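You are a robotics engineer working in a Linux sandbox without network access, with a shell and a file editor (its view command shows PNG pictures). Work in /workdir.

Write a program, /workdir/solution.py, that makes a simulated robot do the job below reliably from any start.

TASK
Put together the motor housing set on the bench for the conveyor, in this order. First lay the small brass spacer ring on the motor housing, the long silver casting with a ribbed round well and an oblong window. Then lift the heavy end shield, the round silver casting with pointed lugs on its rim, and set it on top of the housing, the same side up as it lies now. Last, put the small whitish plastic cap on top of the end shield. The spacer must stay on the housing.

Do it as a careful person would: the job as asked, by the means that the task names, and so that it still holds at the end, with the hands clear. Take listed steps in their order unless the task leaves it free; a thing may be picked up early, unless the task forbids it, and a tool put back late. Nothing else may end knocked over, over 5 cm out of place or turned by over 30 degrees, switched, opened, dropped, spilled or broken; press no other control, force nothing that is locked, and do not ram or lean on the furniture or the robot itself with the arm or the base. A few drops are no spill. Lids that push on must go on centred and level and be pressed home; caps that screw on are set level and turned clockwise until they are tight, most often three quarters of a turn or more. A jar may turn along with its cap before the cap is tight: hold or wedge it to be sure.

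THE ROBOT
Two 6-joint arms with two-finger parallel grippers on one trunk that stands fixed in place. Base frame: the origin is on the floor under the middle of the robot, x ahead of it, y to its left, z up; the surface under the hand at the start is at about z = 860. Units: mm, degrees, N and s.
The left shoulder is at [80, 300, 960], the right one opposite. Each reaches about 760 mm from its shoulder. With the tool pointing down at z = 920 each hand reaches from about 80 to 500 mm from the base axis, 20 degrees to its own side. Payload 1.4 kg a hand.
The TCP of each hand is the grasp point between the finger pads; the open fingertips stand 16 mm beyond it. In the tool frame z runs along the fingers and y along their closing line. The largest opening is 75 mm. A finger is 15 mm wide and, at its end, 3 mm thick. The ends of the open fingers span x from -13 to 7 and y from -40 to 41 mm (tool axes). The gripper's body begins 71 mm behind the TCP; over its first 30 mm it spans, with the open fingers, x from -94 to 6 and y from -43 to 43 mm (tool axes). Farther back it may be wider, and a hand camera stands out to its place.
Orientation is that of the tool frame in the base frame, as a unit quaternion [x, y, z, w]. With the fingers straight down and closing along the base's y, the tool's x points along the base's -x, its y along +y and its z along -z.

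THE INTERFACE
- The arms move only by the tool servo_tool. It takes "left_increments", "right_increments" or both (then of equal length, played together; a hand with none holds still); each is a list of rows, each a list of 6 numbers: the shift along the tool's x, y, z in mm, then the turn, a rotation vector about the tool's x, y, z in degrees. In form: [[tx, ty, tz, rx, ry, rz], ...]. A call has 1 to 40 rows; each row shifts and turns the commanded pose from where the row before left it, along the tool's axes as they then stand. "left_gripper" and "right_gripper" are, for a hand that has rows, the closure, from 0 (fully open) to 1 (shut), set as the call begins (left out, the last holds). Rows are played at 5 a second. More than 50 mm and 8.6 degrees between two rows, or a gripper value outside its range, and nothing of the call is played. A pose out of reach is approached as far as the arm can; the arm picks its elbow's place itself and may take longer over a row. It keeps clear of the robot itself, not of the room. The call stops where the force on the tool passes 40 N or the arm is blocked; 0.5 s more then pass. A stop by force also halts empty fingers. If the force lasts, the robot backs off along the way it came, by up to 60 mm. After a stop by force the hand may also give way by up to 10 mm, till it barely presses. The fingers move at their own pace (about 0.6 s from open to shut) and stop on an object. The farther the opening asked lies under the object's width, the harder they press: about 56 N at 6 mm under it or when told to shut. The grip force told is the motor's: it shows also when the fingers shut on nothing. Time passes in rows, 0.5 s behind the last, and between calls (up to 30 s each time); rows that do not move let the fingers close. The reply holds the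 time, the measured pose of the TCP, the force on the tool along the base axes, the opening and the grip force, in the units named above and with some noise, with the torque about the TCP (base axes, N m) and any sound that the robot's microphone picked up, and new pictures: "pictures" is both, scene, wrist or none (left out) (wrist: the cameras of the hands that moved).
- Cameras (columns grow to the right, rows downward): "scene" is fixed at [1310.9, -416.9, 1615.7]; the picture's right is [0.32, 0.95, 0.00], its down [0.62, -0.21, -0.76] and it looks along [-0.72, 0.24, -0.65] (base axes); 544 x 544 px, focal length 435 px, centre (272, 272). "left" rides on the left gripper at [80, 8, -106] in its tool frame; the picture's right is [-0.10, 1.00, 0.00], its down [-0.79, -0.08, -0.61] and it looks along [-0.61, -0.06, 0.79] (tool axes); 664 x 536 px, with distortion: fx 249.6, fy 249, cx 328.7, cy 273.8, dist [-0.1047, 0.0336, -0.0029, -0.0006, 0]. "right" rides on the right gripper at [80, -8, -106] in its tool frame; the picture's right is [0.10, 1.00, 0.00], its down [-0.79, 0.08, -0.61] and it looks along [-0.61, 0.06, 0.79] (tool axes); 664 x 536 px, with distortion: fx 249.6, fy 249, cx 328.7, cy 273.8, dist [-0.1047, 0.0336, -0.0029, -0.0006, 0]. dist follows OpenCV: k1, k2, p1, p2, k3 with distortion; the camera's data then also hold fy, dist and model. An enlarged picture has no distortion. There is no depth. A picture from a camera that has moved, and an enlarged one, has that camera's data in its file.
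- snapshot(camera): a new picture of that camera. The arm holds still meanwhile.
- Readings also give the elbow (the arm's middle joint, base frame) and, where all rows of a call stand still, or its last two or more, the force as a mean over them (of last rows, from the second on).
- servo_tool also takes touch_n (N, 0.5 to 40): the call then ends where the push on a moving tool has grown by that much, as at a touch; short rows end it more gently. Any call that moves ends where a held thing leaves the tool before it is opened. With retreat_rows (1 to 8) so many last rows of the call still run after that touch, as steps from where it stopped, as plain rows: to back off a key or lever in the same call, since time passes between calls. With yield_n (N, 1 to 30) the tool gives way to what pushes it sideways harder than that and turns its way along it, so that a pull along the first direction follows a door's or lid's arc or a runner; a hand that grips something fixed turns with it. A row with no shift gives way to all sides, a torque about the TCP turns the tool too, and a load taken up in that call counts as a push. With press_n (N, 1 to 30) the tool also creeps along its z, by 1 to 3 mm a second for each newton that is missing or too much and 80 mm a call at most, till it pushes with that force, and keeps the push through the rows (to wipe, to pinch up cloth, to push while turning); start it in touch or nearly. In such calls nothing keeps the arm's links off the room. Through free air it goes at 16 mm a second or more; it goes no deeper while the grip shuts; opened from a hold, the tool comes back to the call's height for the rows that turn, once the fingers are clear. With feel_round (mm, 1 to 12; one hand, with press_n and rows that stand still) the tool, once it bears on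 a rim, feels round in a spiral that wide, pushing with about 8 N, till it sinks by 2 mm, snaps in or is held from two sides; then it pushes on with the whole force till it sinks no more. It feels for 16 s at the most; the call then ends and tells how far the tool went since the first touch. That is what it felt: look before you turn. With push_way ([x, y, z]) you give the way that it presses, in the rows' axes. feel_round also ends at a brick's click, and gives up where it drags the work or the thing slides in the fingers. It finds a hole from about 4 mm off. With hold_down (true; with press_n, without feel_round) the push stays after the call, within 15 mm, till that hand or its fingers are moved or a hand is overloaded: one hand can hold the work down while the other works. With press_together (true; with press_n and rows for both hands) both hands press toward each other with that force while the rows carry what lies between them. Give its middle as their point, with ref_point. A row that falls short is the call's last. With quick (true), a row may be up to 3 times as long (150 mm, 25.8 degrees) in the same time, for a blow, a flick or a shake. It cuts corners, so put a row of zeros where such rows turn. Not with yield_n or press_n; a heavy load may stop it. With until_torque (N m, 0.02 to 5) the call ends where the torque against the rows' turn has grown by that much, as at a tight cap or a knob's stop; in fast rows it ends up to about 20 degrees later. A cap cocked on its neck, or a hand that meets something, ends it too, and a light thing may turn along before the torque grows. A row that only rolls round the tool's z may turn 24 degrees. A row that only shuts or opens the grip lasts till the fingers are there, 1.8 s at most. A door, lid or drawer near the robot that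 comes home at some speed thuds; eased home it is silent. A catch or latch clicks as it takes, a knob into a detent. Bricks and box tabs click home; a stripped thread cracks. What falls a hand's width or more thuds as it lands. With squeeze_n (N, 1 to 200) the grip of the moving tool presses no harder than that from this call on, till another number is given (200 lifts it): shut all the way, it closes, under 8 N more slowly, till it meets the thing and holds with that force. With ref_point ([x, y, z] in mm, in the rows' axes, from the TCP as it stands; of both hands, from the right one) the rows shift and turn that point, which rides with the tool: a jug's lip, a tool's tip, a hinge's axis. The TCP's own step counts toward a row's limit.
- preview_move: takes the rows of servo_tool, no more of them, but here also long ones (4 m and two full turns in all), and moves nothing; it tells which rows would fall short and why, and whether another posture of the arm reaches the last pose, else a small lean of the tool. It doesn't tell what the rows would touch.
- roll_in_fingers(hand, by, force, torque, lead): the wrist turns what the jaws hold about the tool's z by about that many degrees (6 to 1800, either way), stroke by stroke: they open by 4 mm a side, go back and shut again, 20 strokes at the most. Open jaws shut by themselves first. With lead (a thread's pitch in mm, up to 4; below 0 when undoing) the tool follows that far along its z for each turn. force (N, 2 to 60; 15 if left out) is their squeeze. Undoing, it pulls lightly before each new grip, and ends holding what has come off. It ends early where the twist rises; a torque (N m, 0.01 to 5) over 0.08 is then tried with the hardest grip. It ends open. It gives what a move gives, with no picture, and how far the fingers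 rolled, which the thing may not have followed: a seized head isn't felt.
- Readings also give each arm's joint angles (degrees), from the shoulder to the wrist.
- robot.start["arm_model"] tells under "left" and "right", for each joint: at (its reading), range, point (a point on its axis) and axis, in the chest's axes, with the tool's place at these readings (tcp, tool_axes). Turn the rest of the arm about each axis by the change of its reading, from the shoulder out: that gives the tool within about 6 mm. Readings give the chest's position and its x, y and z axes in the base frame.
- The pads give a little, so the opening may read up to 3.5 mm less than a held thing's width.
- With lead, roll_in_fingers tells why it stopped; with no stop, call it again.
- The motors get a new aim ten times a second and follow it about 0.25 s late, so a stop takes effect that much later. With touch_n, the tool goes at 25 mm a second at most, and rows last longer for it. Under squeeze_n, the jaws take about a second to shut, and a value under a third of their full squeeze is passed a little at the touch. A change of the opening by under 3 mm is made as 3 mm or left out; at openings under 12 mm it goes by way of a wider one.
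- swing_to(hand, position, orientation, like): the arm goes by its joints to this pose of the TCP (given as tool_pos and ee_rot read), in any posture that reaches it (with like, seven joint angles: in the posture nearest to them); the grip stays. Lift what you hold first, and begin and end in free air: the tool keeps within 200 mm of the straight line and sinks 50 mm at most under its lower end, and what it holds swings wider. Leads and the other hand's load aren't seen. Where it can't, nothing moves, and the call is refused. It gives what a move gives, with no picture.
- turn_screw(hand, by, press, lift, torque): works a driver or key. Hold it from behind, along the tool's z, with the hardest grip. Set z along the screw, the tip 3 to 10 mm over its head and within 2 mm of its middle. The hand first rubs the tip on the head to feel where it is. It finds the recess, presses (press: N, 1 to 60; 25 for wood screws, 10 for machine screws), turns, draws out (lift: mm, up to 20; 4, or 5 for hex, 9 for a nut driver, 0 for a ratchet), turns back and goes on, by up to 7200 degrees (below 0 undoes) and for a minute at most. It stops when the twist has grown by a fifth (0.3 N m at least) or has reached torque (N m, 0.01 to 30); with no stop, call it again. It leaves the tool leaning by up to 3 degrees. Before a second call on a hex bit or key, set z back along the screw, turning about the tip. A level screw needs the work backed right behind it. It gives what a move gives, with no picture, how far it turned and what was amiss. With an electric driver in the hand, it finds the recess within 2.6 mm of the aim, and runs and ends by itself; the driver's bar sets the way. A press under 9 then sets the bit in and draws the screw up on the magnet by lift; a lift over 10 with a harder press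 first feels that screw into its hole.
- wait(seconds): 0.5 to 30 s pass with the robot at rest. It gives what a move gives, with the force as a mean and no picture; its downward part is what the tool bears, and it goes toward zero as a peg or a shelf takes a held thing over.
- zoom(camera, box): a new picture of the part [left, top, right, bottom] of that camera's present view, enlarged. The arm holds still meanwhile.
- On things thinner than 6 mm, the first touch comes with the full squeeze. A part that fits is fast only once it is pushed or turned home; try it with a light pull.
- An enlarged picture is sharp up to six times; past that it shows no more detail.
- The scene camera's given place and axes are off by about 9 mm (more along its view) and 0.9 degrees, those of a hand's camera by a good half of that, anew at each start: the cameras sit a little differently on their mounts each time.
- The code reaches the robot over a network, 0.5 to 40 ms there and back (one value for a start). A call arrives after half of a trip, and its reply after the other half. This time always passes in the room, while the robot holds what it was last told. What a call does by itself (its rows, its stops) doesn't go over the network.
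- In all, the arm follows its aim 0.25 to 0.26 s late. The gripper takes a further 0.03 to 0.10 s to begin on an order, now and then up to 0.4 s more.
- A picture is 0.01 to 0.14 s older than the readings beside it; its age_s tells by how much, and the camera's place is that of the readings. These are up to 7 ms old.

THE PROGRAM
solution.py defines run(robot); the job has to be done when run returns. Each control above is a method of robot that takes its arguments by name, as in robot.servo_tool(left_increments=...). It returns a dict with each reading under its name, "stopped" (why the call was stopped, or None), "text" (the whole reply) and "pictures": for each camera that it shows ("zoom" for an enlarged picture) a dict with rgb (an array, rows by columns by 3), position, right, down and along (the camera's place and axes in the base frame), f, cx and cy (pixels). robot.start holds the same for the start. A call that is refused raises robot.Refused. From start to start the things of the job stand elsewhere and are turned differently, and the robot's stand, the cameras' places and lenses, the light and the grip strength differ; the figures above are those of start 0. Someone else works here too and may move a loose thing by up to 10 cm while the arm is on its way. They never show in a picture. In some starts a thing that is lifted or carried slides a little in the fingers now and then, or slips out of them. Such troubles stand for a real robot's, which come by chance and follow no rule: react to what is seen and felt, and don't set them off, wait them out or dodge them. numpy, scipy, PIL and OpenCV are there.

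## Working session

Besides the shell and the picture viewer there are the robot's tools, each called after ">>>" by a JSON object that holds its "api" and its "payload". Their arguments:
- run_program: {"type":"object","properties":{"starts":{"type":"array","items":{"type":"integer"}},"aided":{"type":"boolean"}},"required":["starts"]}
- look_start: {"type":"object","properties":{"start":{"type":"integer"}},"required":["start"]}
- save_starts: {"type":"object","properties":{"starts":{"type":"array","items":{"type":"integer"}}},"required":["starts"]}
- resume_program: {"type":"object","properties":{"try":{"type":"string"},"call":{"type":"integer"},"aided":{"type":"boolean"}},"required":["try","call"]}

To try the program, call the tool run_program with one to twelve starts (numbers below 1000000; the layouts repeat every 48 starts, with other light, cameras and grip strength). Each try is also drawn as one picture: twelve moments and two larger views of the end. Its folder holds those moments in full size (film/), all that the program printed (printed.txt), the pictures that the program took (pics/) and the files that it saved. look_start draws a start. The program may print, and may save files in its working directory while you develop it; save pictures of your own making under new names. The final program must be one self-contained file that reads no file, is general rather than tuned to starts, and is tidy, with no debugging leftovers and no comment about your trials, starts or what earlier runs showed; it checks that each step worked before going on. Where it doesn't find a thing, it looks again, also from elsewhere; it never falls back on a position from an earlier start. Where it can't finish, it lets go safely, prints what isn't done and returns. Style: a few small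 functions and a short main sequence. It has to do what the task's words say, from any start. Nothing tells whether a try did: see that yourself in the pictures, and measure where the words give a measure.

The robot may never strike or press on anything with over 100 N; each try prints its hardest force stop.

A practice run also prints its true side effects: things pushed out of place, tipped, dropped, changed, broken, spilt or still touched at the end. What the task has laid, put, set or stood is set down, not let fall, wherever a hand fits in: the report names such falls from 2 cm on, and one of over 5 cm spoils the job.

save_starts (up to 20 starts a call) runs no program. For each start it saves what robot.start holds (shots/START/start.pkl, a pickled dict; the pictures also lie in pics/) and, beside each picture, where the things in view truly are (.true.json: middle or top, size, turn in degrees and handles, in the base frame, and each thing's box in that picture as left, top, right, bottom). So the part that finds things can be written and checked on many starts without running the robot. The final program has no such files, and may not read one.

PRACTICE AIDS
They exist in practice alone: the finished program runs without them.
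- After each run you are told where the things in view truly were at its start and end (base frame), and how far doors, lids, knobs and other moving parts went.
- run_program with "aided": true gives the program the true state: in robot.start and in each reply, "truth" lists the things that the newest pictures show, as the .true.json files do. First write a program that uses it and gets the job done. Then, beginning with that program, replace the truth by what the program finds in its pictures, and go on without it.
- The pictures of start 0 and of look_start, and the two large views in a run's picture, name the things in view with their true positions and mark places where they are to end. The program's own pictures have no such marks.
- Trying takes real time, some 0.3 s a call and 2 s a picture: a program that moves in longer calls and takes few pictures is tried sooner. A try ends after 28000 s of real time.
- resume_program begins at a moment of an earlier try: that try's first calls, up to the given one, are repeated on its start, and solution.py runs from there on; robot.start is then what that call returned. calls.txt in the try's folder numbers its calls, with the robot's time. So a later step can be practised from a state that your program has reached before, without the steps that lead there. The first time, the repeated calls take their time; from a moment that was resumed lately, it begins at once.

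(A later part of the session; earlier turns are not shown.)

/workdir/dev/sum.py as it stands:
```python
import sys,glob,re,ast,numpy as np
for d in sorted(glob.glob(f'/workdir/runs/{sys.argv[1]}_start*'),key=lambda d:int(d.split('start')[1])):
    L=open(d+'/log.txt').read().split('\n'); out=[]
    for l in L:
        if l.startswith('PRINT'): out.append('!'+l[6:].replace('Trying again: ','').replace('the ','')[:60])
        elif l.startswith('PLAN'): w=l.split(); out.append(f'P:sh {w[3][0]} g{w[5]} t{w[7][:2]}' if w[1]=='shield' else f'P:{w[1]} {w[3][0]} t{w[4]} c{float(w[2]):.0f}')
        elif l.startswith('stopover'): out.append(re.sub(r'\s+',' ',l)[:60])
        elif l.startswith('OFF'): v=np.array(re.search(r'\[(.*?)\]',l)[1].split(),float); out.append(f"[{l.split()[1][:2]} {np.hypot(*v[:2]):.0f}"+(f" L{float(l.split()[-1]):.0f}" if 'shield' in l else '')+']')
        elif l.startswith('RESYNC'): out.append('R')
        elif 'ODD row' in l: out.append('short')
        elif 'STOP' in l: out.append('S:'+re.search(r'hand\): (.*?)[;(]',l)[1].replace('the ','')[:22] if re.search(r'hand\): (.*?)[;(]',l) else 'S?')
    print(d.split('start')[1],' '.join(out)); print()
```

```bash
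cd /workdir && sed -n 760,1040p dev/main.py
```

```text
        if hand.holds():
            cell.tried[hand, base] += 1
            carry(cell, hand, backed(grasp, 30))
            set_down(hand, part, grasp, sunk + 5)
        raise
    set_down(hand, part, goal, sunk + (12 if base is None else 7))
    return frame(p=end + UP * part.height)


def put(cell, part, base):
    """Stand the part on the base's hub, and see that it is there; beside the hub will do if it cannot be bettered."""
    guesses, aim, tolerance = [cell.known[part]] if part in cell.known else [], np.zeros(3), 15
    for tries_left in range(10, -1, -1):
        cell.spy(base, [cell.known[base]])
        pose = cell.find(part, guesses)
        miss = flat(spot(pose) - spot(cell.known[base]))
        log('OFF', part.name, spot(pose) - spot(cell.known[base]))  #DBG
        tru(cell.robot, 'spacer', 'cap', 'shield', 'housing')  #DBG
        if norm(miss) < tolerance:
            return
        if not tries_left:
            raise Trouble(f"the {part.name} would not stay on the {base.name}")
        if norm(miss) < 30:
            aim = -0.6 * miss
        if norm(miss) < 80:
            tolerance = min(1.4 * tolerance, 80)
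        try:
            guesses = [bring(cell, part, base, aim), pose]
        except Trouble as trouble:
            print(f"Trying again: {trouble}.")
            cell.let_go()
            guesses = [pose]


# ---------------------------------------------------------------- the shield

GAPS = {0: 127, 56: 138, 112: 127, 182: 129, 238: 132, 293: 127}   # where its rim can be pinched: direction, radius
WEIGHT, FRICTION = 19.6, 0.23
HEEL, GRIP = 148, 128                # radii at which it tips and at which it is pinched
CLIMB = [0, 90, 120], [24, 18, 6]    # how far it is tipped, by the way that its heel has left to go
LEANING = 19                         # its angle with the heel on the bench and the front on the housing's rim
LIGHT, PRESS = 4, 4                  # the most that a hand bears while it pauses, and that it bears down
LANDINGS = [*product(range(-100, 106, 5), [0]),   # places on the housing's rim: outward direction, offset along it
            *product([-100], [-30, -60, -90, -120]), *product([106], [30, 60, 90, 120])]


def stance_at(gap):
    """A frame on the shield: at the foot of its rim opposite the gap (the heel), with x towards the gap."""
    return frame(rot("z", gap), -HEEL * unit(gap) - SHIELD.height * UP)


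def tipped(heel, aim, angle=0):
    """The stance with its heel at a point, facing a direction, and its front raised by an angle."""
    return frame(rot("z", aim) @ rot("y", -angle), heel)


def stepped(stance, legs):
    """Short steps along the legs. Both are: a stance, the hand's share of the weight, the drag."""
    starts = [stance] + [leg[0] for leg in legs]
    return [(T, share, drag) for start, (end, share, drag) in zip(starts, legs) for T in between(start, end, 18, 4)]


def front_lift(cell, stance, gap, end, facing, rested):
    """Tip the shield up on its heel, draw the heel to a point, face a direction and lower the front to an angle."""
    housing, heel, way = cell.known[HOUSING], flat(spot(stance)) + UP * BENCH, heading(stance[:3, 0])
    aim, length, share = heading(end - heel), norm(end - heel), WEIGHT * HEEL / (HEEL + GRIP)
    swings = abs(wrap(aim - way)), abs(wrap(facing - aim))
    if max(swings) > 60 or min(heel[0], end[0]) < cell.edge + 25:
        return []
    left = [length] + [d for d in CLIMB[0][::-1] if d < length]
    angles = np.interp(left, *CLIMB) if rested else [CLIMB[1][-1]] * len(left)
    legs = [(tipped(end - unit(aim) * d, aim, angle), share + angle / 24, 2.4) for d, angle in zip(left, angles)]
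    steps = stepped(stance, [(tipped(heel, way, angles[0]), share, 0), (legs[0][0], share, 0.4), *legs[1:],
                             (tipped(end, facing, angles[-1]), share, 0.4)])
    shields = np.array([stance] + [step[0] for step in steps]) @ inv(stance_at(gap))
    walls = carried(housing, np.vstack([HOUSING.outline[::3] + UP * z for z in (-40, -10, 19)]))
    room, middles = [SHIELD.distance(T, walls).min() for T in shields], spot(shields)
    if min(room[4:]) < min(3, room[0] - 6) or middles[:, 0].min() < min(cell.edge + 70, middles[0, 0] - 10):
        return []
    far_side = unit(heading(spot(housing) - middles[0]) - 90)
    strays = (middles - middles[0]) @ far_side * np.sign(far_side[0])
    steps += stepped(steps[-1][0], [(tipped(end, facing, rested), share * part, 0) for part in (0.8, 0.6, 0.4, 0)])
    risk = max(strays.max() / 2, -strays.min() / 6) + max(cell.edge + 90 - min(heel[0], end[0]), 0) / 2
    return [(steps, len(steps), risk + sum(swings) / 6)]


def landings(cell, stance, gap):
    """Ways to rest the shield's front on the housing's rim."""
    for outward, along in LANDINGS:
        landing = cell.known[HOUSING] @ frame(rot("z", outward))
        end = flat(carried(landing, [367, along, 0])) + UP * BENCH
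        for steps, needed, cost in front_lift(cell, stance, gap, end, heading(-landing[:3, 0]), LEANING):
            yield steps, needed, cost + abs(along) / 10


def shunts(cell, stance, gap):
    """Ways to draw the shield to another place on the bench."""
    for swing, length in product((0, -25, 25), (60, 110, 160)):
        aim = heading(stance[:3, 0]) + swing
        yield from front_lift(cell, stance, gap, flat(spot(stance)) + UP * BENCH + length * unit(aim), aim, 0)


def slide(stance, housing):
    """Steps that bring the level shield over the well, by moving it lengthwise and swinging it on its heel.

    The hand bears down when it pushes and lifts when it pulls, which keeps the leading edge from digging in."""
    way, ahead = heading(stance[:3, 0]), flat(spot(housing) - spot(stance))
    aim = way + np.degrees(np.arcsin(np.clip(ahead @ unit(way + 90) / HEEL, -0.5, 0.5)))
    share = np.clip((ahead @ unit(way) - HEEL) / 5, -PRESS, PRESS / 2)
    end = tipped(flat(spot(housing)) + UP * RIM - HEEL * unit(aim), aim)
    return stepped(stance, [(end, share, FRICTION * (WEIGHT - share))])


def back_lift(stance, housing):
    """Raise the leaning shield's back until it is level, and bring it in over the well."""
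    way, overlap = heading(stance[:3, 0]), (RIM - stance[2, 3]) / stance[2, 0]
    edge, legs = carried(stance, [overlap, 0, 0]), []
    for overhang in np.linspace(HEEL - overlap, -45, 11):
        share = WEIGHT * max(overhang, 0) / (max(overhang, 0) + GRIP) + PRESS * min(overhang, 0) / 45
        legs.append((tipped(edge - (HEEL - overhang) * unit(way), way), share, FRICTION * (WEIGHT - share)))
    steps = stepped(stance, legs)
    return steps + slide(legs[-1][0], housing), len(steps), 0


def stages(cell, shield, gap, shunt):
    """What can be done next with the shield pinched at the gap: steps, how many must be reached, and a cost."""
    stance, housing = shield @ stance_at(gap), cell.known[HOUSING]
    slope = np.degrees(np.arcsin(stance[2, 0]))
    if lean(shield) > 16.5:
        return [back_lift(stance, housing)] if slope < -0.8 * lean(shield) else []
    if lean(shield) > 9:
        return landings(cell, stance, gap) if slope > 0.8 * lean(shield) else []
    if shield[2, 3] > RIM:
        return [(slide(stance, housing), 1, 0)]
    return (shunts if shunt else landings)(cell, stance, gap)


def pinches(cell, shield, gap, steps):
    """Cost, hand, pinch (in the stance's frame) and number of steps within reach for each way to pinch the gap."""
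    for hand, side, tilt in product(cell.hands, (-90, 90), range(24, 53, 4)):
        pinch = tool_at(np.array([HEEL + GAPS[gap], 0, SHIELD.height - 18]), side, tilt)
        way_in = [backed(shield @ stance_at(gap) @ pinch, height) for height in (0, 45, 90)]
        strains = [strain(hand.side, way_in)]
        while strains[-1] < np.inf and len(strains) <= len(steps):
            strains.append(max(strains[-1], strain(hand.side, [steps[len(strains) - 1][0] @ pinch])))
        count = np.isfinite(strains[1:]).sum()
        if count:
            room = crowding({**cell.known, SHIELD: shield}, way_in, SHIELD)
            cost = strains[count] + tilt / 2 + 8 * (len(steps) - count) + room + 8 * cell.tried[hand, gap]
            yield cost, hand, pinch, count


def plan_shield(cell, shield, shunt=False):
    """Cost, hand, gap, pinch and steps of the best next stage; the cost includes the lifts that must follow."""
    plans = [(np.inf,)]
    for gap in GAPS:
        for steps, needed, effort in stages(cell, shield, gap, shunt):
            options = [option for option in pinches(cell, shield, gap, steps) if option[3] >= needed]
            if options:
                cost, hand, pinch, count = min(options, key=first)
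                after = steps[count - 1][0] @ inv(stance_at(gap))
                if cost + effort < min(plans, key=first)[0]:
                    rest = plan_shield(cell, after)[0] if shunt or lean(after) > 9 else 0
                    plans.append((cost + effort + rest, hand, gap, pinch, steps[:count]))
    return min(plans, key=first)


def haul(hand, path, shares, drags):
    """Lead the hand through the poses with the push that each needs.

    An arm that stands still under a heavy share counts as blocked, so the hand pauses only under a light one.
    There it adds whatever push the drag turns out to need."""
    moves = np.diff(spot(np.array([hand.pose, *path])), axis=0)
    pushes = np.outer(shares, UP) + flat(moves) * (drags / (norm(moves, axis=1) + 0.1))[:, None]
    run, trim = [(hand.pose, push) for push in np.linspace(0, pushes[0], 5)[1:]], np.zeros(3)
    for goal, push, drag in zip(path, pushes, drags):
        run.append((goal, push))
        if push[2] > LIGHT:
            continue
        for _ in range(8):
            one_call = [run[round(i)] for i in np.linspace(0, len(run) - 1, min(len(run), 37))]
            poses, forces = zip(*one_call, run[-1], run[-1])
            if not hand.follow(poses, np.add(forces, trim)) or not hand.holds():
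                raise Trouble("the end shield did not follow the hand")
            miss, run = flat(spot(goal) - spot(hand.pose)), run[-1:]
            if drag and norm(miss) > 17:
                raise Trouble("the end shield is stuck")
            trim = (trim + 0.1 * miss) * 5 / max(5, norm(trim + 0.1 * miss))
            if not drag or goal is not path[-1] or norm(miss) < 3:
                break


def move_shield(cell):
    """Pinch the shield's rim and bring it one stage further. Gives where it should then be."""
    shield = cell.known[SHIELD]
    plan = plan_shield(cell, shield)
    if plan[0] > 90 and shield[2, 3] < RIM and lean(shield) < 9:
        plan = min(plan, plan_shield(cell, shield, shunt=True), key=first)
    if plan[0] == np.inf:
        raise Trouble("the end shield is out of reach")
    _, hand, gap, pinch, steps = plan
    log('PLAN shield', plan[0], hand.side, 'gap', gap, 'tilt', np.degrees(np.arccos(-pinch[2, 2])), 'steps', len(steps), 'end', spot(steps[-1][0] @ inv(stance_at(gap))))  #DBG
    cell.tried[hand, gap] += 1
    stances, shares, drags = zip(*steps)
    stance = shield @ stance_at(gap)
    hand.fly(backed(stance @ pinch, 150))
    hand.go(moved(close_in(hand, SHIELD, shield, lambda pose: pose @ stance_at(gap) @ pinch), -6 * UP), 6)
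    hand.grip(0)
    dbg_scene(cell, spot(hand.pose), 110)  #DBG
    if not hand.holds():
        raise Trouble("the fingers missed the end shield's rim")
    offset = spot(hand.pose) - spot(stance @ pinch)
    grasp = inv(stance) @ moved(hand.pose, -offset)
    haul(hand, [moved(T @ grasp, offset) for T in stances], shares, drags)
    tru(cell.robot, 'spacer', 'shield', 'housing')  #DBG
    hand.relax()
    reached = moved(hand.pose, -offset) @ inv(stance_at(gap) @ grasp)
    cell.let_go()
    cell.tried.clear()
    return reached


def mount_shield(cell):
    """Bring the shield onto the housing, and see that it lies level over the well."""
    guesses, tolerance = [cell.known[SHIELD]], 10
    for tries_left in range(16, -1, -1):
        shield = cell.find(SHIELD, guesses)
        if shield[2, 3] < RIM and lean(shield) < 9:
            cell.find(HOUSING, [cell.known[HOUSING]])
        log('OFF shield', spot(shield) - spot(cell.known[HOUSING]), lean(shield))  #DBG
        tru(cell.robot, 'spacer', 'cap', 'shield', 'housing')  #DBG
        if shield[2, 3] > RIM and lean(shield) < 9:
            if norm(flat(spot(shield) - spot(cell.known[HOUSING]))) < tolerance:
                return
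            tolerance = min(tolerance + 3, 25)
        if not tries_left:
            raise Trouble("the end shield could not be centred on the housing")
        try:
            guesses = [move_shield(cell), shield]
        except Trouble as trouble:
            print(f"Trying again: {trouble}.")
            cell.let_go()
            guesses = [shield]


def run(robot):
    cell = Cell(robot)
    steps = {"finding the castings": cell.survey,
             "the spacer on the housing": lambda: put(cell, SPACER, HOUSING),
             "the end shield on the housing": lambda: mount_shield(cell),
             "the cap on the end shield": lambda: put(cell, CAP, SHIELD)}
    try:
        for name in list(steps):
            steps[name]()
            del steps[name]
        print("Done.")
    except (Trouble, robot.Refused) as trouble:
        print(f"Not done: {', '.join(steps)} ({trouble}).")
        cell.let_go()
    cell.park()
```

```bash
cd /workdir && ls runs | tail -15; cat dev/lg.sh; grep -n "force on" runs/056_start145/log.txt | head; dev/lg.sh 056_start145 "PLAN shield" 2 40 200
```

```text
055_start81
055_start84
055_start90
056_start144
056_start145
056_start146
056_start147
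056_start148
056_start149
056_start150
056_start151
056_start152
056_start153
056_start154
056_start155
#!/bin/bash
# lg.sh run_startN pattern k nlines
awk -v k=$3 "/$2/{n++} n>=k" /workdir/runs/$1/log.txt | sed 's/rot \[[^]]*\] ff \[[^]]*\]//; s/dq \[[^]]*\]//; s/  */ /g' | cut -c1-${5:-190} | head -${4:-30}
116:  t=164.3 r  goal [607.  -90.2 964.4] err [-7.  -9.2  6.9] rot [-1.2 -0.6 -0.8] ff [0. 0. 0.] lag 0 dq [0. 0. 0. 0. 0. 0.] F [0.8, -1.2, 1.8] w 33.6 g 52.3 STOP stopped in row 4 (right hand): the force on the tool passed its limit at 40 N (the readings are from after the stop); the commanded pose is now the measured one
PLAN shield 48.19 right gap 112 tilt 52.0 steps 22 end [619.2 87. 986. ]
 t=135.8 r goal [ 383.7 -239.7 1059.8] err [-2.1 0.4 -0.1] lag 2 F [2.4, -0.8, 3.0] w 75.0 g 0.1 
 t=137.1 r goal [ 426. -247.7 994.8] err [ 0.6 -0. -2.6] lag 5 F [-0.4, 0.2, 2.1] w 75.0 g 0.0 
 t=137.8 r goal [ 426. -247.7 994.8] err [ 1.2 -0.9 0.3] lag 2 F [4.8, 1.4, 2.3] w 75.0 g 0.0 
 LOC 23 end shield from [ 300. -233. 997.] at [ 522.1 -157.6 920.5] d [ 10.5 -15.4 -32.7] lean 14.65 yaw 150.09 score 0.6 hub 0.8 [0.7, 0.28, 0.28, 0.28, 0.28, 0.7, 0.28]
CLOSE end shield 85 play [ 4. -3.7 -2.2] shift [ 18.4 -14.2 -20.3] corr [5.8 5. 2.2]
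 t=141.2 r goal [ 473. -267.9 929.6] err [-1.8 0.5 -2.6] lag 5 F [-7.0, 0.8, -1.4] w 75.0 g 0.1 
 t=141.9 r goal [ 473. -267.9 929.6] err [ 0.5 0.2 -0.5] lag 6 F [-0.2, 0.2, -0.7] w 75.0 g 0.1 
 LOC 24 end shield from [ 346. -258. 939.] at [ 525.2 -153. 923.8] d [3.1 4.6 3.3] lean 15.08 yaw 149.83 score 0.46 hub 0.64 [0.55, 0.55, 0.17, 0.22, 0.24, 0.55, 0.2]
CLOSE end shield 40 play [ 3.6 -4. -2. ] shift [-0.9 1.7 1.7] corr [2.6 1.7 1.3]
 t=144.6 r goal [ 480.2 -267.4 919.3] err [-0.2 0. -0.1] lag 4 F [-2.8, 1.0, 0.4] w 75.0 g 0.1 
 t=146.5 r goal [ 499. -270.6 885.3] err [3.2 0.2 4.6] lag 4 F [-1.7, 1.3, 1.3] w 75.0 g 0.0 
 t=149.0 r grip goal [ 502.9 -269. 890.8] err [0. 0. 0.] lag 5 F [-2.8, -0.4, 1.4] w 33.6 g 52.2 
 t=152.8 r goal [ 515.8 -197.9 964.4] err [-1.9 1.9 1.6] lag 39 F [-4.5, -6.7, -2.6] w 33.6 g 51.8 
 t=154.1 r goal [ 518.3 -184.3 964.4] err [-2. 0.1 2.4] lag 34 F [-9.8, -8.9, -2.8] w 33.6 g 52.1 
 t=155.4 r goal [ 520.9 -170.7 964.4] err [ 0.3 -0.3 2.8] lag 32 F [-2.6, -7.2, 1.9] w 33.6 g 52.5 
 t=156.7 r goal [ 523.4 -157. 964.4] err [ 0.4 -1.2 4.8] lag 34 F [-2.0, -7.1, 2.6] w 33.6 g 52.2 
 t=158.0 r goal [ 526. -143.4 964.4] err [ 0.4 -3.4 6.2] lag 41 F [-3.5, -7.1, 5.0] w 33.6 g 52.1 
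 t=159.3 r goal [ 528.5 -129.8 964.4] err [ 0.1 -3.9 7.7] lag 49 F [-3.4, -8.2, 6.7] w 33.6 g 52.3 
 t=160.6 r goal [ 548. -121.5 964.4] err [-3.2 -6.8 7.5] lag 34 F [-11.5, -6.0, 5.0] w 33.6 g 52.9 
 t=161.9 r goal [ 567.6 -112.2 964.4] err [-2.6 -6.6 7.4] lag 36 F [-10.3, -6.0, 6.0] w 33.6 g 51.9 
 t=163.2 r goal [ 587.3 -101.8 964.4] err [-0.6 -3.6 6.8] lag 37 F [-10.1, -7.8, 5.4] w 33.6 g 52.8 
 t=164.3 r goal [607. -90.2 964.4] err [-7. -9.2 6.9] lag 0 F [0.8, -1.2, 1.8] w 33.6 g 52.3 STOP stopped in row 4 (right hand): the force on the tool passed its limit at 40 N (the readings are from a
PRINT Trying again: the end shield did not follow the hand.
 t=166.4 r goal [600. -99.4 971.3] err [0.5 0. 0.4] lag 3 F [-6.3, -3.8, -2.7] w 33.6 g 52.7 
 t=168.9 r grip goal [600.9 -99. 972.5] err [0. 0. 0.] lag 4 F [0.1, -0.8, 0.8] w 74.7 g 0.0 
 t=170.8 r goal [ 569.7 -102.1 1017.5] err [-1.3 2.5 -0.9] lag 5 F [7.2, 4.7, 2.5] w 74.7 g 0.0 
 t=171.9 r goal [ 538.3 -102.7 1060. ] err [-1.6 3.3 -0.1] lag 9 F [5.0, 2.2, -0.9] w 74.7 g 0.0 
 t=175.9 r goal [ 295.1 -300. 1166.8] err [-2. -0.3 2.6] lag 2 F [-2.2, 1.8, -5.7] w 74.7 g 0.1 
 LOC 25 end shield from [1126. 196. 1695.] at [ 454.4 -140.7 841.2] d [ -57.2 1.5 -112. ] lean 31.12 yaw 158.29 score 0.13 hub 0.25 [0.14, 0.11, 0.1, 0.06, 0.11, 0.11, 0.1]
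 LOC 26 end shield from [1126. 196. 1695.] at [ 715.1 -647. 835.2] d [ 145.1 -267. -72.8] lean 15.71 yaw 2.44 score 0.24 hub 0.48 [0.33, 0.23, 0.18, 0.19, 0.22, 0.33, 0.23]
 LOC 27 end shield from [1126. 196. 1695.] at [576.3 36. 974.5] d [ 6.3 26. 66.5] lean 0.37 yaw 159.17 score 0.72 hub 0.78 [0.76, 0.27, 0.21, 0.22, 0.21, 0.28, 0.22]
OFF shield [-34.1 -48.4 67. ] 0.37
 TRUTH [('spacer', [620.0, 85.0, 923.0], 23.0, 0), ('cap', [628.0, 368.0, 870.0], 2.0, 0), ('shield', [595.0, 26.0, 962.0], 159.0, 0), ('housing', [589.0, 80.0, 899.0], 0.0, 0)]
PLAN shield 21.79 left gap 56 tilt 40.0 steps 4 end [619.2 87. 986. ]
 t=183.6 l goal [ 409. 49. 1135.1] err [ 2.8 -1.1 0.7] lag 4 F [2.7, -2.9, 4.6] w 75.0 g 0.1 
 t=184.9 l goal [ 435.2 11.8 1070.1] err [1.7 1.7 0. ] lag 8 F [-2.2, 2.2, -0.5] w 75.0 g 0.0 
 t=185.6 l goal [ 435.2 11.8 1070.1] err [-0. -0.9 -2.7] lag 5 F [-4.2, 2.6, -3.3] w 75.0 g 0.1 
 t=186.3 l goal [ 435.2 11.8 1070.1] err [ 0.9 0.5 -1.1] lag 4 F [-4.1, 2.4, -3.2] w 75.0 g 0.1 
 LOC 28 end shield from [ 362. 128. 1098.] at [596.9 37.1 965.3] d [ 11.8 -1.5 -20.7] lean 3.5 yaw 159.14 score 0.62 hub 0.79 [0.69, 0.26, 0.15, 0.33, 0.31, 0.69, 0.33]
```

>>> {"api": "run_program", "payload": {"starts": [156,157,158,159,160,161,162,163,164,165,166,167], "aided": true}}

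```text
start 156: the program ran to its end; ended at 524 s after 386 calls; force stops 0; side effects: none; picture: runs/057_start156/film.png
truly, at the start (base frame, mm): twelve millimetre brass spacer middle [473.0, 188.0, 866.0], turned -147.0 degrees; motor housing middle [557.0, -77.0, 899.0], turned 0.0 degrees; end shield middle [550.0, -445.0, 884.0], turned 180.0 degrees; blanking cap middle [609.0, 300.0, 870.0], turned -123.0 degrees; kitchen scale tare button middle [654.0, 545.0, 879.0], slid to -0.0 (shut 0.0, open 2.0); ball bearing middle [828.0, 271.0, 872.0], turned -90.0 degrees; ball bearing middle [828.0, 176.0, 872.0], turned -70.0 degrees
truly, at the end (base frame, mm): motor housing middle [557.0, -77.0, 899.0], turned 0.0 degrees; end shield middle [596.0, -83.0, 962.0], turned 140.0 degrees; blanking cap middle [599.0, -77.0, 996.0], turned -162.0 degrees
truly, parts that move: kitchen scale tare button slides from 0 (shut) to 2 (open) mm: -0 at the start, -0 to -0 on the way, -0 at the end; gauge plunger slides from 0 (shut) to 35 (open) mm: -0 at the start, -0 to -0 on the way, -0 at the end; heater start button slides from 0 (shut) to 4 (open) mm: -0 at the start, -0 to -0 on the way, -0 at the end
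Trying again: the spacer is not where it was.
Trying again: the part did not stay in the hand.
Done.

start 157: the program ran to its end; ended at 320 s after 203 calls; force stops 0; side effects: none; picture: runs/057_start157/film.png
truly, at the start (base frame, mm): twelve millimetre brass spacer middle [538.0, 296.0, 866.0], turned 79.0 degrees; motor housing middle [519.0, 80.0, 899.0], turned 0.0 degrees; end shield middle [513.0, -350.0, 884.0], turned -144.0 degrees; blanking cap middle [616.0, 294.0, 870.0], turned -120.0 degrees; kitchen scale tare button middle [654.0, 595.0, 879.0], slid to -0.0 (shut 0.0, open 2.0); kitchen scale middle [740.0, 650.0, 869.0], turned -90.0 degrees
truly, at the end (base frame, mm): motor housing middle [519.0, 80.0, 899.0], turned 0.0 degrees; end shield middle [563.0, 72.0, 962.0], turned -162.0 degrees; blanking cap middle [567.0, 76.0, 996.0], turned -129.0 degrees
truly, parts that move: kitchen scale tare button slides from 0 (shut) to 2 (open) mm: -0 at the start, -0 to -0 on the way, -0 at the end; gauge plunger slides from 0 (shut) to 35 (open) mm: -0 at the start, -0 to -0 on the way, -0 at the end; heater start button slides from 0 (shut) to 4 (open) mm: -0 at the start, -0 to -0 on the way, -0 at the end
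Done.

start 158: the program ran to its end; ended at 401 s after 281 calls; force stops 0; side effects: none; picture: runs/057_start158/film.png
truly, at the start (base frame, mm): twelve millimetre brass spacer middle [540.0, 363.0, 866.0], turned -109.0 degrees; motor housing middle [708.0, 77.0, 899.0], turned -180.0 degrees; end shield middle [476.0, -280.0, 884.0], turned 87.0 degrees; blanking cap middle [610.0, 269.0, 870.0], turned 151.0 degrees; steel pinion middle [690.0, -550.0, 871.0], turned -90.0 degrees
truly, at the end (base frame, mm): motor housing middle [708.0, 77.0, 899.0], turned -180.0 degrees; end shield middle [659.0, 70.0, 962.0], turned 77.0 degrees; blanking cap middle [661.0, 69.0, 996.0], turned 114.0 degrees
truly, parts that move: kitchen scale tare button slides from 0 (shut) to 2 (open) mm: -0 at the start, -0 to -0 on the way, -0 at the end; index button slides from 0 (shut) to 4 (open) mm: -0 at the start, -0 to -0 on the way, -0 at the end; line switch turns from -45 (shut) to 45 (open) degrees: 0 at the start, 0 to 0 on the way, 0 at the end; gauge plunger slides from 0 (shut) to 35 (open) mm: -0 at the start, -0 to -0 on the way, -0 at the end; press button slides from 0 (shut) to 4 (open) mm: -0 at the start, -0 to -0 on the way, -0 at the end; end zone switch turns from -45 (shut) to 45 (open) degrees: 0 at the start, 0 to 0 on the way, 0 at the end; mains switch turns from -45 (shut) to 45 (open) degrees: 45 at the start, 45 to 45 on the way, 45 at the end
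Trying again: the cap is not where it was.
Done.

start 159: the program ran to its end; ended at 345 s after 243 calls; force stops 0; side effects: none; picture: runs/057_start159/film.png
truly, at the start (base frame, mm): twelve millimetre brass spacer middle [448.0, 127.0, 866.0], turned 148.0 degrees; motor housing middle [610.0, -153.0, 899.0], turned -176.0 degrees; end shield middle [428.0, -519.0, 884.0], turned 176.0 degrees; blanking cap middle [586.0, 174.0, 870.0], turned -65.0 degrees; kitchen scale middle [690.0, 500.0, 869.0], turned -90.0 degrees; ball bearing middle [778.0, 212.0, 872.0], turned -90.0 degrees; ball bearing middle [778.0, 117.0, 872.0], turned -70.0 degrees; bearing tray middle [820.0, 164.0, 877.0], turned -90.0 degrees
truly, at the end (base frame, mm): motor housing middle [610.0, -153.0, 899.0], turned -176.0 degrees; end shield middle [568.0, -163.0, 962.0], turned 137.0 degrees; blanking cap middle [571.0, -159.0, 996.0], turned -90.0 degrees; kitchen scale tare button middle [604.0, 445.0, 879.0], slid to -0.0 (shut 0.0, open 2.0)
truly, parts that move: kitchen scale tare button slides from 0 (shut) to 2 (open) mm: -0 at the start, -0 to -0 on the way, -0 at the end; gauge plunger slides from 0 (shut) to 35 (open) mm: -0 at the start, -0 to -0 on the way, -0 at the end; heater start button slides from 0 (shut) to 4 (open) mm: -0 at the start, -0 to -0 on the way, -0 at the end
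Trying again: the end shield did not follow the hand.
Trying again: the cap is not where it was.
Done.

start 160: the program ran to its end; ended at 243 s after 179 calls; force stops 0; side effects: none; picture: runs/057_start160/film.png
truly, at the start (base frame, mm): twelve millimetre brass spacer middle [452.0, 138.0, 866.0], turned -97.0 degrees; motor housing middle [464.0, -118.0, 899.0], turned 8.0 degrees; end shield middle [547.0, -462.0, 884.0], turned -91.0 degrees; blanking cap middle [669.0, 111.0, 870.0], turned 145.0 degrees; kitchen scale tare button middle [604.0, 495.0, 879.0], slid to -0.0 (shut 0.0, open 2.0); kitchen scale middle [690.0, 550.0, 869.0], turned -90.0 degrees; ball bearing middle [778.0, 204.0, 872.0], turned -90.0 degrees; ball bearing middle [778.0, 109.0, 872.0], turned -70.0 degrees; bearing tray middle [820.0, 156.0, 877.0], turned -90.0 degrees
truly, at the end (base frame, mm): motor housing middle [464.0, -118.0, 899.0], turned 8.0 degrees; end shield middle [506.0, -115.0, 962.0], turned -90.0 degrees; blanking cap middle [499.0, -115.0, 996.0], turned 126.0 degrees
truly, parts that move: kitchen scale tare button slides from 0 (shut) to 2 (open) mm: -0 at the start, -0 to -0 on the way, -0 at the end; gauge plunger slides from 0 (shut) to 35 (open) mm: -0 at the start, -0 to -0 on the way, -0 at the end; mains switch turns from -45 (shut) to 45 (open) degrees: 45 at the start, 45 to 45 on the way, 45 at the end; end zone switch turns from -45 (shut) to 45 (open) degrees: 0 at the start, 0 to 0 on the way, 0 at the end; line switch turns from -45 (shut) to 45 (open) degrees: 0 at the start, 0 to 0 on the way, 0 at the end
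Done.

start 161: the program ran to its end; ended at 324 s after 213 calls; force stops 0; side effects: none; picture: runs/057_start161/film.png
truly, at the start (base frame, mm): twelve millimetre brass spacer middle [438.0, 308.0, 866.0], turned -88.0 degrees; motor housing middle [708.0, 134.0, 899.0], turned 177.0 degrees; end shield middle [507.0, -289.0, 884.0], turned 6.0 degrees; blanking cap middle [646.0, 437.0, 870.0], turned 159.0 degrees; ball bearing middle [816.0, 383.0, 872.0], turned -70.0 degrees
truly, at the end (base frame, mm): motor housing middle [708.0, 134.0, 899.0], turned 177.0 degrees; end shield middle [664.0, 139.0, 962.0], turned -7.0 degrees; blanking cap middle [668.0, 137.0, 996.0], turned 127.0 degrees
truly, parts that move: kitchen scale tare button slides from 0 (shut) to 2 (open) mm: -0 at the start, -0 to -0 on the way, -0 at the end; end zone switch turns from -45 (shut) to 45 (open) degrees: 0 at the start, 0 to 0 on the way, 0 at the end; line switch turns from -45 (shut) to 45 (open) degrees: 0 at the start, 0 to 0 on the way, 0 at the end; index button slides from 0 (shut) to 4 (open) mm: -0 at the start, -0 to -0 on the way, -0 at the end; mains switch turns from -45 (shut) to 45 (open) degrees: 45 at the start, 45 to 45 on the way, 45 at the end; gauge plunger slides from 0 (shut) to 35 (open) mm: -0 at the start, -0 to -0 on the way, -0 at the end; heater start button slides from 0 (shut) to 4 (open) mm: -0 at the start, -0 to -0 on the way, -0 at the end
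Done.

start 162: the program ran to its end; ended at 242 s after 173 calls; force stops 0; side effects: none; picture: runs/057_start162/film.png
truly, at the start (base frame, mm): twelve millimetre brass spacer middle [550.0, 378.0, 866.0], turned -118.0 degrees; motor housing middle [654.0, 34.0, 899.0], turned 173.0 degrees; end shield middle [548.0, -356.0, 884.0], turned -82.0 degrees; blanking cap middle [654.0, 291.0, 870.0], turned -35.0 degrees; kitchen scale middle [690.0, 600.0, 869.0], turned -90.0 degrees
truly, at the end (base frame, mm): motor housing middle [654.0, 34.0, 899.0], turned 173.0 degrees; end shield middle [617.0, 38.0, 962.0], turned -106.0 degrees; blanking cap middle [613.0, 39.0, 996.0], turned -49.0 degrees
truly, parts that move: heater start button slides from 0 (shut) to 4 (open) mm: -0 at the start, -0 to -0 on the way, -0 at the end; kitchen scale tare button slides from 0 (shut) to 2 (open) mm: -0 at the start, -0 to -0 on the way, -0 at the end; line switch turns from -45 (shut) to 45 (open) degrees: 0 at the start, 0 to 0 on the way, 0 at the end; end zone switch turns from -45 (shut) to 45 (open) degrees: 0 at the start, 0 to 0 on the way, 0 at the end; gauge plunger slides from 0 (shut) to 35 (open) mm: -0 at the start, -0 to -0 on the way, -0 at the end; mains switch turns from -45 (shut) to 45 (open) degrees: 45 at the start, 45 to 45 on the way, 45 at the end
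Done.

start 163: the program ran to its end; ended at 576 s after 331 calls; force stops 0; side effects: none; picture: runs/057_start163/film.png
truly, at the start (base frame, mm): twelve millimetre brass spacer middle [373.0, 494.0, 866.0], turned -73.0 degrees; motor housing middle [645.0, 240.0, 899.0], turned 8.0 degrees; end shield middle [490.0, -179.0, 884.0], turned 52.0 degrees; blanking cap middle [570.0, 562.0, 870.0], turned -5.0 degrees; steel pinion middle [640.0, -500.0, 871.0], turned -90.0 degrees
truly, at the end (base frame, mm): motor housing middle [646.0, 240.0, 899.0], turned 8.0 degrees; end shield middle [684.0, 240.0, 962.0], turned 60.0 degrees; blanking cap middle [688.0, 238.0, 996.0], turned -44.0 degrees
truly, parts that move: kitchen scale tare button slides from 0 (shut) to 2 (open) mm: -0 at the start, -0 to -0 on the way, -0 at the end; line switch turns from -45 (shut) to 45 (open) degrees: 0 at the start, 0 to 0 on the way, 0 at the end; end zone switch turns from -45 (shut) to 45 (open) degrees: 0 at the start, 0 to 0 on the way, 0 at the end; mains switch turns from -45 (shut) to 45 (open) degrees: 45 at the start, 45 to 45 on the way, 45 at the end; index button slides from 0 (shut) to 4 (open) mm: -0 at the start, -0 to -0 on the way, -0 at the end; press button slides from 0 (shut) to 4 (open) mm: -0 at the start, -0 to -0 on the way, -0 at the end; gauge plunger slides from 0 (shut) to 35 (open) mm: -0 at the start, -0 to -0 on the way, -0 at the end; heater start button slides from 0 (shut) to 4 (open) mm: -0 at the start, -0 to -0 on the way, -0 at the end
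Trying again: the spacer is not where it was.
Done.

start 164: the program ran to its end; ended at 306 s after 213 calls; force stops 0; side effects: none; picture: runs/057_start164/film.png
truly, at the start (base frame, mm): twelve millimetre brass spacer middle [500.0, 385.0, 866.0], turned -103.0 degrees; motor housing middle [687.0, 29.0, 899.0], turned -178.0 degrees; end shield middle [563.0, -404.0, 884.0], turned -180.0 degrees; blanking cap middle [599.0, 230.0, 870.0], turned -124.0 degrees; kitchen scale tare button middle [604.0, 545.0, 879.0], slid to -0.0 (shut 0.0, open 2.0); kitchen scale middle [690.0, 600.0, 869.0], turned -90.0 degrees
truly, at the end (base frame, mm): motor housing middle [687.0, 29.0, 899.0], turned -178.0 degrees; end shield middle [642.0, 15.0, 962.0], turned -166.0 degrees; blanking cap middle [644.0, 18.0, 996.0], turned -147.0 degrees
truly, parts that move: kitchen scale tare button slides from 0 (shut) to 2 (open) mm: -0 at the start, -0 to -0 on the way, -0 at the end; heater start button slides from 0 (shut) to 4 (open) mm: -0 at the start, -0 to -0 on the way, -0 at the end; line switch turns from -45 (shut) to 45 (open) degrees: 0 at the start, 0 to 0 on the way, 0 at the end; end zone switch turns from -45 (shut) to 45 (open) degrees: 0 at the start, 0 to 0 on the way, 0 at the end; mains switch turns from -45 (shut) to 45 (open) degrees: 45 at the start, 45 to 45 on the way, 45 at the end; gauge plunger slides from 0 (shut) to 35 (open) mm: -0 at the start, -0 to -0 on the way, -0 at the end; emergency stop slides from 0 (shut) to 8 (open) mm: 0 at the start, 0 to 0 on the way, 0 at the end; press button slides from 0 (shut) to 4 (open) mm: -0 at the start, -0 to -0 on the way, -0 at the end
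Trying again: the spacer did not come up with the hand.
Done.

start 165: the program ran to its end; ended at 304 s after 228 calls; force stops 0; side effects: none; picture: runs/057_start165/film.png
truly, at the start (base frame, mm): twelve millimetre brass spacer middle [561.0, 162.0, 866.0], turned -6.0 degrees; motor housing middle [557.0, -29.0, 899.0], turned 0.0 degrees; end shield middle [621.0, -436.0, 884.0], turned 71.0 degrees; blanking cap middle [635.0, 257.0, 870.0], turned -98.0 degrees; kitchen scale tare button middle [654.0, 545.0, 879.0], slid to -0.0 (shut 0.0, open 2.0); ball bearing middle [828.0, 319.0, 872.0], turned -90.0 degrees; ball bearing middle [828.0, 224.0, 872.0], turned -70.0 degrees
truly, at the end (base frame, mm): motor housing middle [557.0, -29.0, 899.0], turned 0.0 degrees; end shield middle [597.0, -34.0, 962.0], turned 86.0 degrees; blanking cap middle [599.0, -35.0, 996.0], turned -128.0 degrees
truly, parts that move: kitchen scale tare button slides from 0 (shut) to 2 (open) mm: -0 at the start, -0 to -0 on the way, -0 at the end; heater start button slides from 0 (shut) to 4 (open) mm: -0 at the start, -0 to -0 on the way, -0 at the end; gauge plunger slides from 0 (shut) to 35 (open) mm: -0 at the start, -0 to -0 on the way, -0 at the end; emergency stop slides from 0 (shut) to 8 (open) mm: 0 at the start, 0 to 0 on the way, 0 at the end; press button slides from 0 (shut) to 4 (open) mm: -0 at the start, -0 to -0 on the way, -0 at the end
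Trying again: the spacer is not where it was.
Done.

start 166: the program ran to its end; ended at 447 s after 269 calls; force stops 0; side effects: none; picture: runs/057_start166/film.png
truly, at the start (base frame, mm): twelve millimetre brass spacer middle [496.0, 160.0, 866.0], turned 85.0 degrees; motor housing middle [557.0, -135.0, 899.0], turned 0.0 degrees; end shield middle [616.0, -498.0, 884.0], turned 88.0 degrees; blanking cap middle [602.0, 59.0, 870.0], turned -115.0 degrees; kitchen scale tare button middle [654.0, 495.0, 879.0], slid to -0.0 (shut 0.0, open 2.0); kitchen scale middle [740.0, 550.0, 869.0], turned -90.0 degrees; ball bearing middle [828.0, 213.0, 872.0], turned -90.0 degrees
truly, at the end (base frame, mm): motor housing middle [557.0, -135.0, 899.0], turned 0.0 degrees; end shield middle [598.0, -145.0, 962.0], turned 91.0 degrees; blanking cap middle [609.0, -142.0, 996.0], turned -103.0 degrees
truly, parts that move: kitchen scale tare button slides from 0 (shut) to 2 (open) mm: -0 at the start, -0 to -0 on the way, -0 at the end; gauge plunger slides from 0 (shut) to 35 (open) mm: -0 at the start, -0 to -0 on the way, -0 at the end
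Trying again: the spacer did not come up with the hand.
Done.

start 167: the program ran to its end; ended at 343 s after 234 calls; force stops 0; side effects: none; picture: runs/057_start167/film.png
truly, at the start (base frame, mm): twelve millimetre brass spacer middle [357.0, 266.0, 866.0], turned 6.0 degrees; motor housing middle [685.0, 119.0, 899.0], turned -177.0 degrees; end shield middle [459.0, -261.0, 884.0], turned 176.0 degrees; blanking cap middle [598.0, 331.0, 870.0], turned -100.0 degrees; steel pinion middle [640.0, -500.0, 871.0], turned -90.0 degrees
truly, at the end (base frame, mm): motor housing middle [685.0, 119.0, 899.0], turned -177.0 degrees; end shield middle [632.0, 106.0, 962.0], turned 169.0 degrees; blanking cap middle [633.0, 115.0, 996.0], turned -120.0 degrees
truly, parts that move: gauge plunger slides from 0 (shut) to 35 (open) mm: -0 at the start, -0 to -0 on the way, -0 at the end; index button slides from 0 (shut) to 4 (open) mm: -0 at the start, -0 to -0 on the way, -0 at the end; line switch turns from -45 (shut) to 45 (open) degrees: 0 at the start, 0 to 0 on the way, 0 at the end; press button slides from 0 (shut) to 4 (open) mm: -0 at the start, -0 to -0 on the way, -0 at the end; end zone switch turns from -45 (shut) to 45 (open) degrees: 0 at the start, 0 to 0 on the way, 0 at the end
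Trying again: the spacer is not where it was.
Done.
```

```bash
cd /workdir && python3 dev/g3.py 057; python3 dev/sum.py 057 | cut -c1-400; grep -h "OFF shield" -A1 runs/057_start167/log.txt | cut -c1-220; sed -n 1,60p dev/dbg.py
```

```text
housing 1 057_start163 final off 5  ez med -3 (-32..-0) eh 9 ff 8.5 n 17
housing 0 057_start167 final off 14  ez med -7 (-9..-2) eh 6 ff 6.5 n 15
housing 0 057_start166 final off 7  ez med -1 (-3..1) eh 7 ff 7.5 n 15
housing 0 057_start165 final off 2  ez med 1 (0..3) eh 4 ff 7.4 n 16
housing 0 057_start164 final off 12  ez med -10 (-13..-2) eh 9 ff 6.5 n 13
housing 0 057_start162 final off 4  ez med 1 (-1..3) eh 11 ff 8.5 n 16
housing 0 057_start161 final off 2  ez med -8 (-11..2) eh 7 ff 7.9 n 13
housing 0 057_start160 final off 7  ez med 5 (4..5) eh 6 ff 8.7 n 12
housing 0 057_start159 final off 3  ez med -1 (-2..0) eh 8 ff 8.1 n 19
housing 0 057_start158 final off 5  ez med 3 (-28..4) eh 9 ff 8.7 n 14
housing 0 057_start157 final off 7  ez med -6 (-6..3) eh 7 ff 7.9 n 13
housing 0 057_start156 final off 5  ez med -3 (-4..2) eh 6 ff 8.3 n 15
12 mean [ 6.  -2.5 -8.8  1.7  7.3  7.9 14.8] sd [ 3.6  4.4 10.6  2.2  1.7  0.7  1.9]
[ 2.  2.  3.  4.  5.  5.  5.  7.  7.  7. 12. 14.]
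[-10.1    -7.99   -6.1    -2.15    0.775   2.575   4.85 ]
max ff [6.5 6.5 7.4 7.5 7.9 7.9 8.1 8.3 8.5 8.5 8.7 8.7]
max eh [ 4.  6.  6.  6.  7.  7.  7.  8.  9.  9.  9. 11.]
156 [sp 283] P:spacer r t44 c37 !spacer is not where it was. [sp 254] P:spacer r t36 c24 S:held thing left tool !part did not stay in hand. [sp 223] stopover 86.64 [450. 180. 860.] direct 137.81 P:spacer l t48 c61 [sp 263] P:spacer r t40 c32 [sp 7] [sh 363 L1] P:sh r g293 t32 [sh 242 L19] P:sh r g112 t36 [sh 18 L1] P:sh l g56 t52 [sh 2 L1] [ca 368] stopover 30.4 [450. 180. 860.] direct 85.02 P:cap

157 [sp 215] P:spacer l t36 c14 [sp 9] [sh 420 L1] P:sh r g238 t28 [sh 249 L18] P:sh r g56 t44 [sh 11 L1] P:sh l g238 t40 [sh 4 L1] [ca 223] P:cap l t48 c26 [ca 4] !Done.

158 [sp 310] P:spacer l t48 c78 [sp 17] stopover 127.64 [420. -60. 860.] direct 93.8 P:spacer l t48 c94 [sp 7] [sh 389 L1] P:sh r g0 t48 [sh 245 L19] P:sh r g182 t52 [sh 14 L1] P:sh l g0 t52 [sh 7 L1] [ca 204] P:cap l t56 c56 !cap is not where it was. [ca 303] P:cap l t56 c61 [ca 2] !Done.

159 [sp 303] P:spacer r t32 c13 [sp 7] [sh 383 L1] P:sh r g293 t32 S:held thing left tool !end shield did not follow hand. [sh 333 L1] P:sh r g293 t28 [sh 248 L19] P:sh r g112 t28 [sh 11 L0] P:sh r g0 t36 [sh 6 L0] [ca 332] stopover 28.8 [390. 30. 860.] direct 111.37 P:cap l t28 c11 !cap is not where it was. [ca 371] P:cap r t52 c33 [ca 0] !Done.

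160 [sp 252] P:spacer r t36 c16 [sp 6] [sh 349 L0] P:sh r g182 t32 [sh 248 L19] P:sh r g0 t44 [sh 6 L0] [ca 278] P:cap l t52 c31 [ca 3] !Done.

161 [sp 282] P:spacer l t44 c61 [sp 10] [sh 452 L0] P:sh r g112 t24 [sh 390 L0] P:sh l g56 t44 [sh 242 L18] P:sh l g238 t48 [sh 18 L0] P:sh l g112 t48 [sh 3 L0] [ca 302] P:cap l t52 c52 [ca 4] !Done.

162 [sp 356] P:spacer l t40 c35 [sp 7] [sh 401 L2] P:sh r g182 t36 [sh 252 L22] P:sh r g0 t48 [sh 5 L2] [ca 264] P:cap l t52 c35 [ca 1] !Done.

163 [sp 395] P:spacer l t44 c45 [sp 16] P:spacer l t44 c65 !spacer is not where it was. [sp 58] stopover 116.14 [390. 60. 860.] direct 98.54 P:spacer l t44 c99 [sp 15] [sh 463 L1] P:sh l g56 t52 R [sh 283 L17] P:sh r g238 t52 [sh 127 L1] P:sh l g182 t44 [sh 7 L1] [ca 340] P:cap l t52 c36 [ca 2] !Done.

164 [sp 381] P:spacer l t44 c70 S:held thing left tool !spacer did not come up with hand. [sp 383] P:spacer l t44 c76 [sp 11] [sh 418 L1] P:sh r g238 t44 [sh 265 L17] P:sh r g56 t52 [sh 23 L1] P:sh r g56 t52 [sh 8 L1] [ca 212] P:cap l t56 c54 [ca 3] !Done.

165 [sp 191] P:spacer l t44 c55 !spacer is not where it was. [sp 217] P:spacer l t44 c51 [sp 4] [sh 403 L0] P:sh r g0 t44 [sh 246 L19] P:sh r g182 t40 [sh 17 L0] P:sh r g56 t44 [sh 6 L0] [ca 287] P:cap l t52 c52 [ca 2] !Done.

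166 [sp 306] P:spacer r t44 c41 S:held thing left tool !spacer did not come up with hand. [sp 303] P:spacer r t44 c38 [sp 10] [sh 359 L1] P:sh r g0 t36 R [sh 249 L18] P:sh r g182 t44 [sh 13 L1] P:sh r g182 t40 [sh 9 L1] [ca 200] stopover 48.63 [450. 120. 860.] direct 131.44 P:cap l t48 c29 [ca 297] P:cap r t48 c21 [ca 6] !Done.

167 [sp 313] P:spacer l t44 c40 !spacer is not where it was. [sp 240] P:spacer l t44 c34 [sp 2] [sh 403 L1] P:sh r g293 t24 [sh 363 L1] P:sh l g238 t48 [sh 257 L18] P:sh l g56 t52 [sh 21 L1] P:sh l g56 t44 [sh 10 L1] [ca 221] P:cap l t52 c30 [ca 5] !Done.

OFF shield [-168.1 -366.6  -11. ] 0.91
   TRUTH [('spacer', [639.0, 118.0, 923.0], 6.0, 0), ('cap', [598.0, 331.0, 870.0], -100.0, 0), ('shield', [459.0, -261.0, 884.0], 176.0, 0), ('housing', [685.0, 119.0, 899.0], -177.0, 0)]
--
OFF shield [-183.8 -313.   -11. ] 0.97
   TRUTH [('spacer', [639.0, 118.0, 923.0], 6.0, 0), ('cap', [598.0, 331.0, 870.0], -100.0, 0), ('shield', [444.0, -206.0, 884.0], 176.0, 0), ('housing', [685.0, 119.0, 899.0], -177.0, 0)]
--
OFF shield [-157.1 -203.6   32.1] 17.89
   TRUTH [('spacer', [639.0, 118.0, 923.0], 6.0, 0), ('cap', [598.0, 331.0, 870.0], -100.0, 0), ('shield', [480.0, -89.0, 929.0], 170.0, 17), ('housing', [685.0, 119.0, 899.0], -177.0, 0)]
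--
OFF shield [-18.6 -10.3  67. ] 1.07
   TRUTH [('cap', [598.0, 331.0, 870.0], -100.0, 0), ('shield', [621.0, 103.0, 962.0], 166.0, 0), ('housing', [685.0, 119.0, 899.0], -177.0, 0)]
--
OFF shield [-7.8 -7.  67. ] 1.09
   TRUTH [('cap', [598.0, 331.0, 870.0], -100.0, 0), ('shield', [632.0, 106.0, 962.0], 169.0, 0), ('housing', [685.0, 119.0, 899.0], -177.0, 0)]
import builtins, pickle, re
LOG=open('log.txt','w')
def log(*a,**k): builtins.print(*[round(float(x),2) if isinstance(x,(float,np.floating)) else x for x in a],file=LOG,flush=True)
def print(*a): builtins.print(*a); log('PRINT',*a)
np.set_printoptions(suppress=True,precision=1,linewidth=220,legacy='1.25')
def dbg_move(s,E,tag=''):
    r=s.reply
    log(f"  t={r['time']} {s.side[0]} {tag} goal {E[:3,3]} err {s.pose[:3,3]-E[:3,3]} rot {Rotation.from_matrix(s.pose[:3,:3]@E[:3,:3].T).as_rotvec(degrees=True)} ff {s.force} lag {norm(s.pose[:3,3]-s.command[:3,3]):.0f} dq {joints(s.side,s.command)-joints(s.side,s.pose)} F {r[s.side+'_contact_force']} w {s.width} g {r[s.side+'_grip_force']}", ('STOP '+r["stopped"]) if r["stopped"] else "", *['ODD '+str(v)[:160] for k,v in r.items() if 'reach' in k or 'sound' in k or 'hear' in k])
NLOC=[0]
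def dbg_locate(view,part,guess,pose,score,hub,fits,radius):
    NLOC[0]+=1
    if score<0.55: pickle.dump((view.raw,part.name,guess,radius),open(f'loc{NLOC[0]:03d}.pkl','wb'))
    log(' LOC',NLOC[0],part.name,'from',view.place.round(),'at',spot(pose),'d',spot(pose)-spot(guess),'lean',lean(pose),'yaw',heading(pose[:3,0]),'score',score,'hub',hub,[round(float(f[0]),2) for f in fits])
def thing(r, name):
    for t in r.get("truth",[]):
        if name in t["name"].split()[-1]: return t
def tru(robot, *names):
    if 'truth' not in robot.start: return
    r = robot.snapshot(camera='scene')
    log('   TRUTH', [(n, t['centre'], t['yaw'], t['tilt']) for n in names for t in [thing(r, n)] if t]); return r
def dbg_scene(cell,P,half):
    if 'truth' in cell.robot.start: cell.robot.zoom(camera='scene',box=cell.scene.box(P-cell.correction,half))
```

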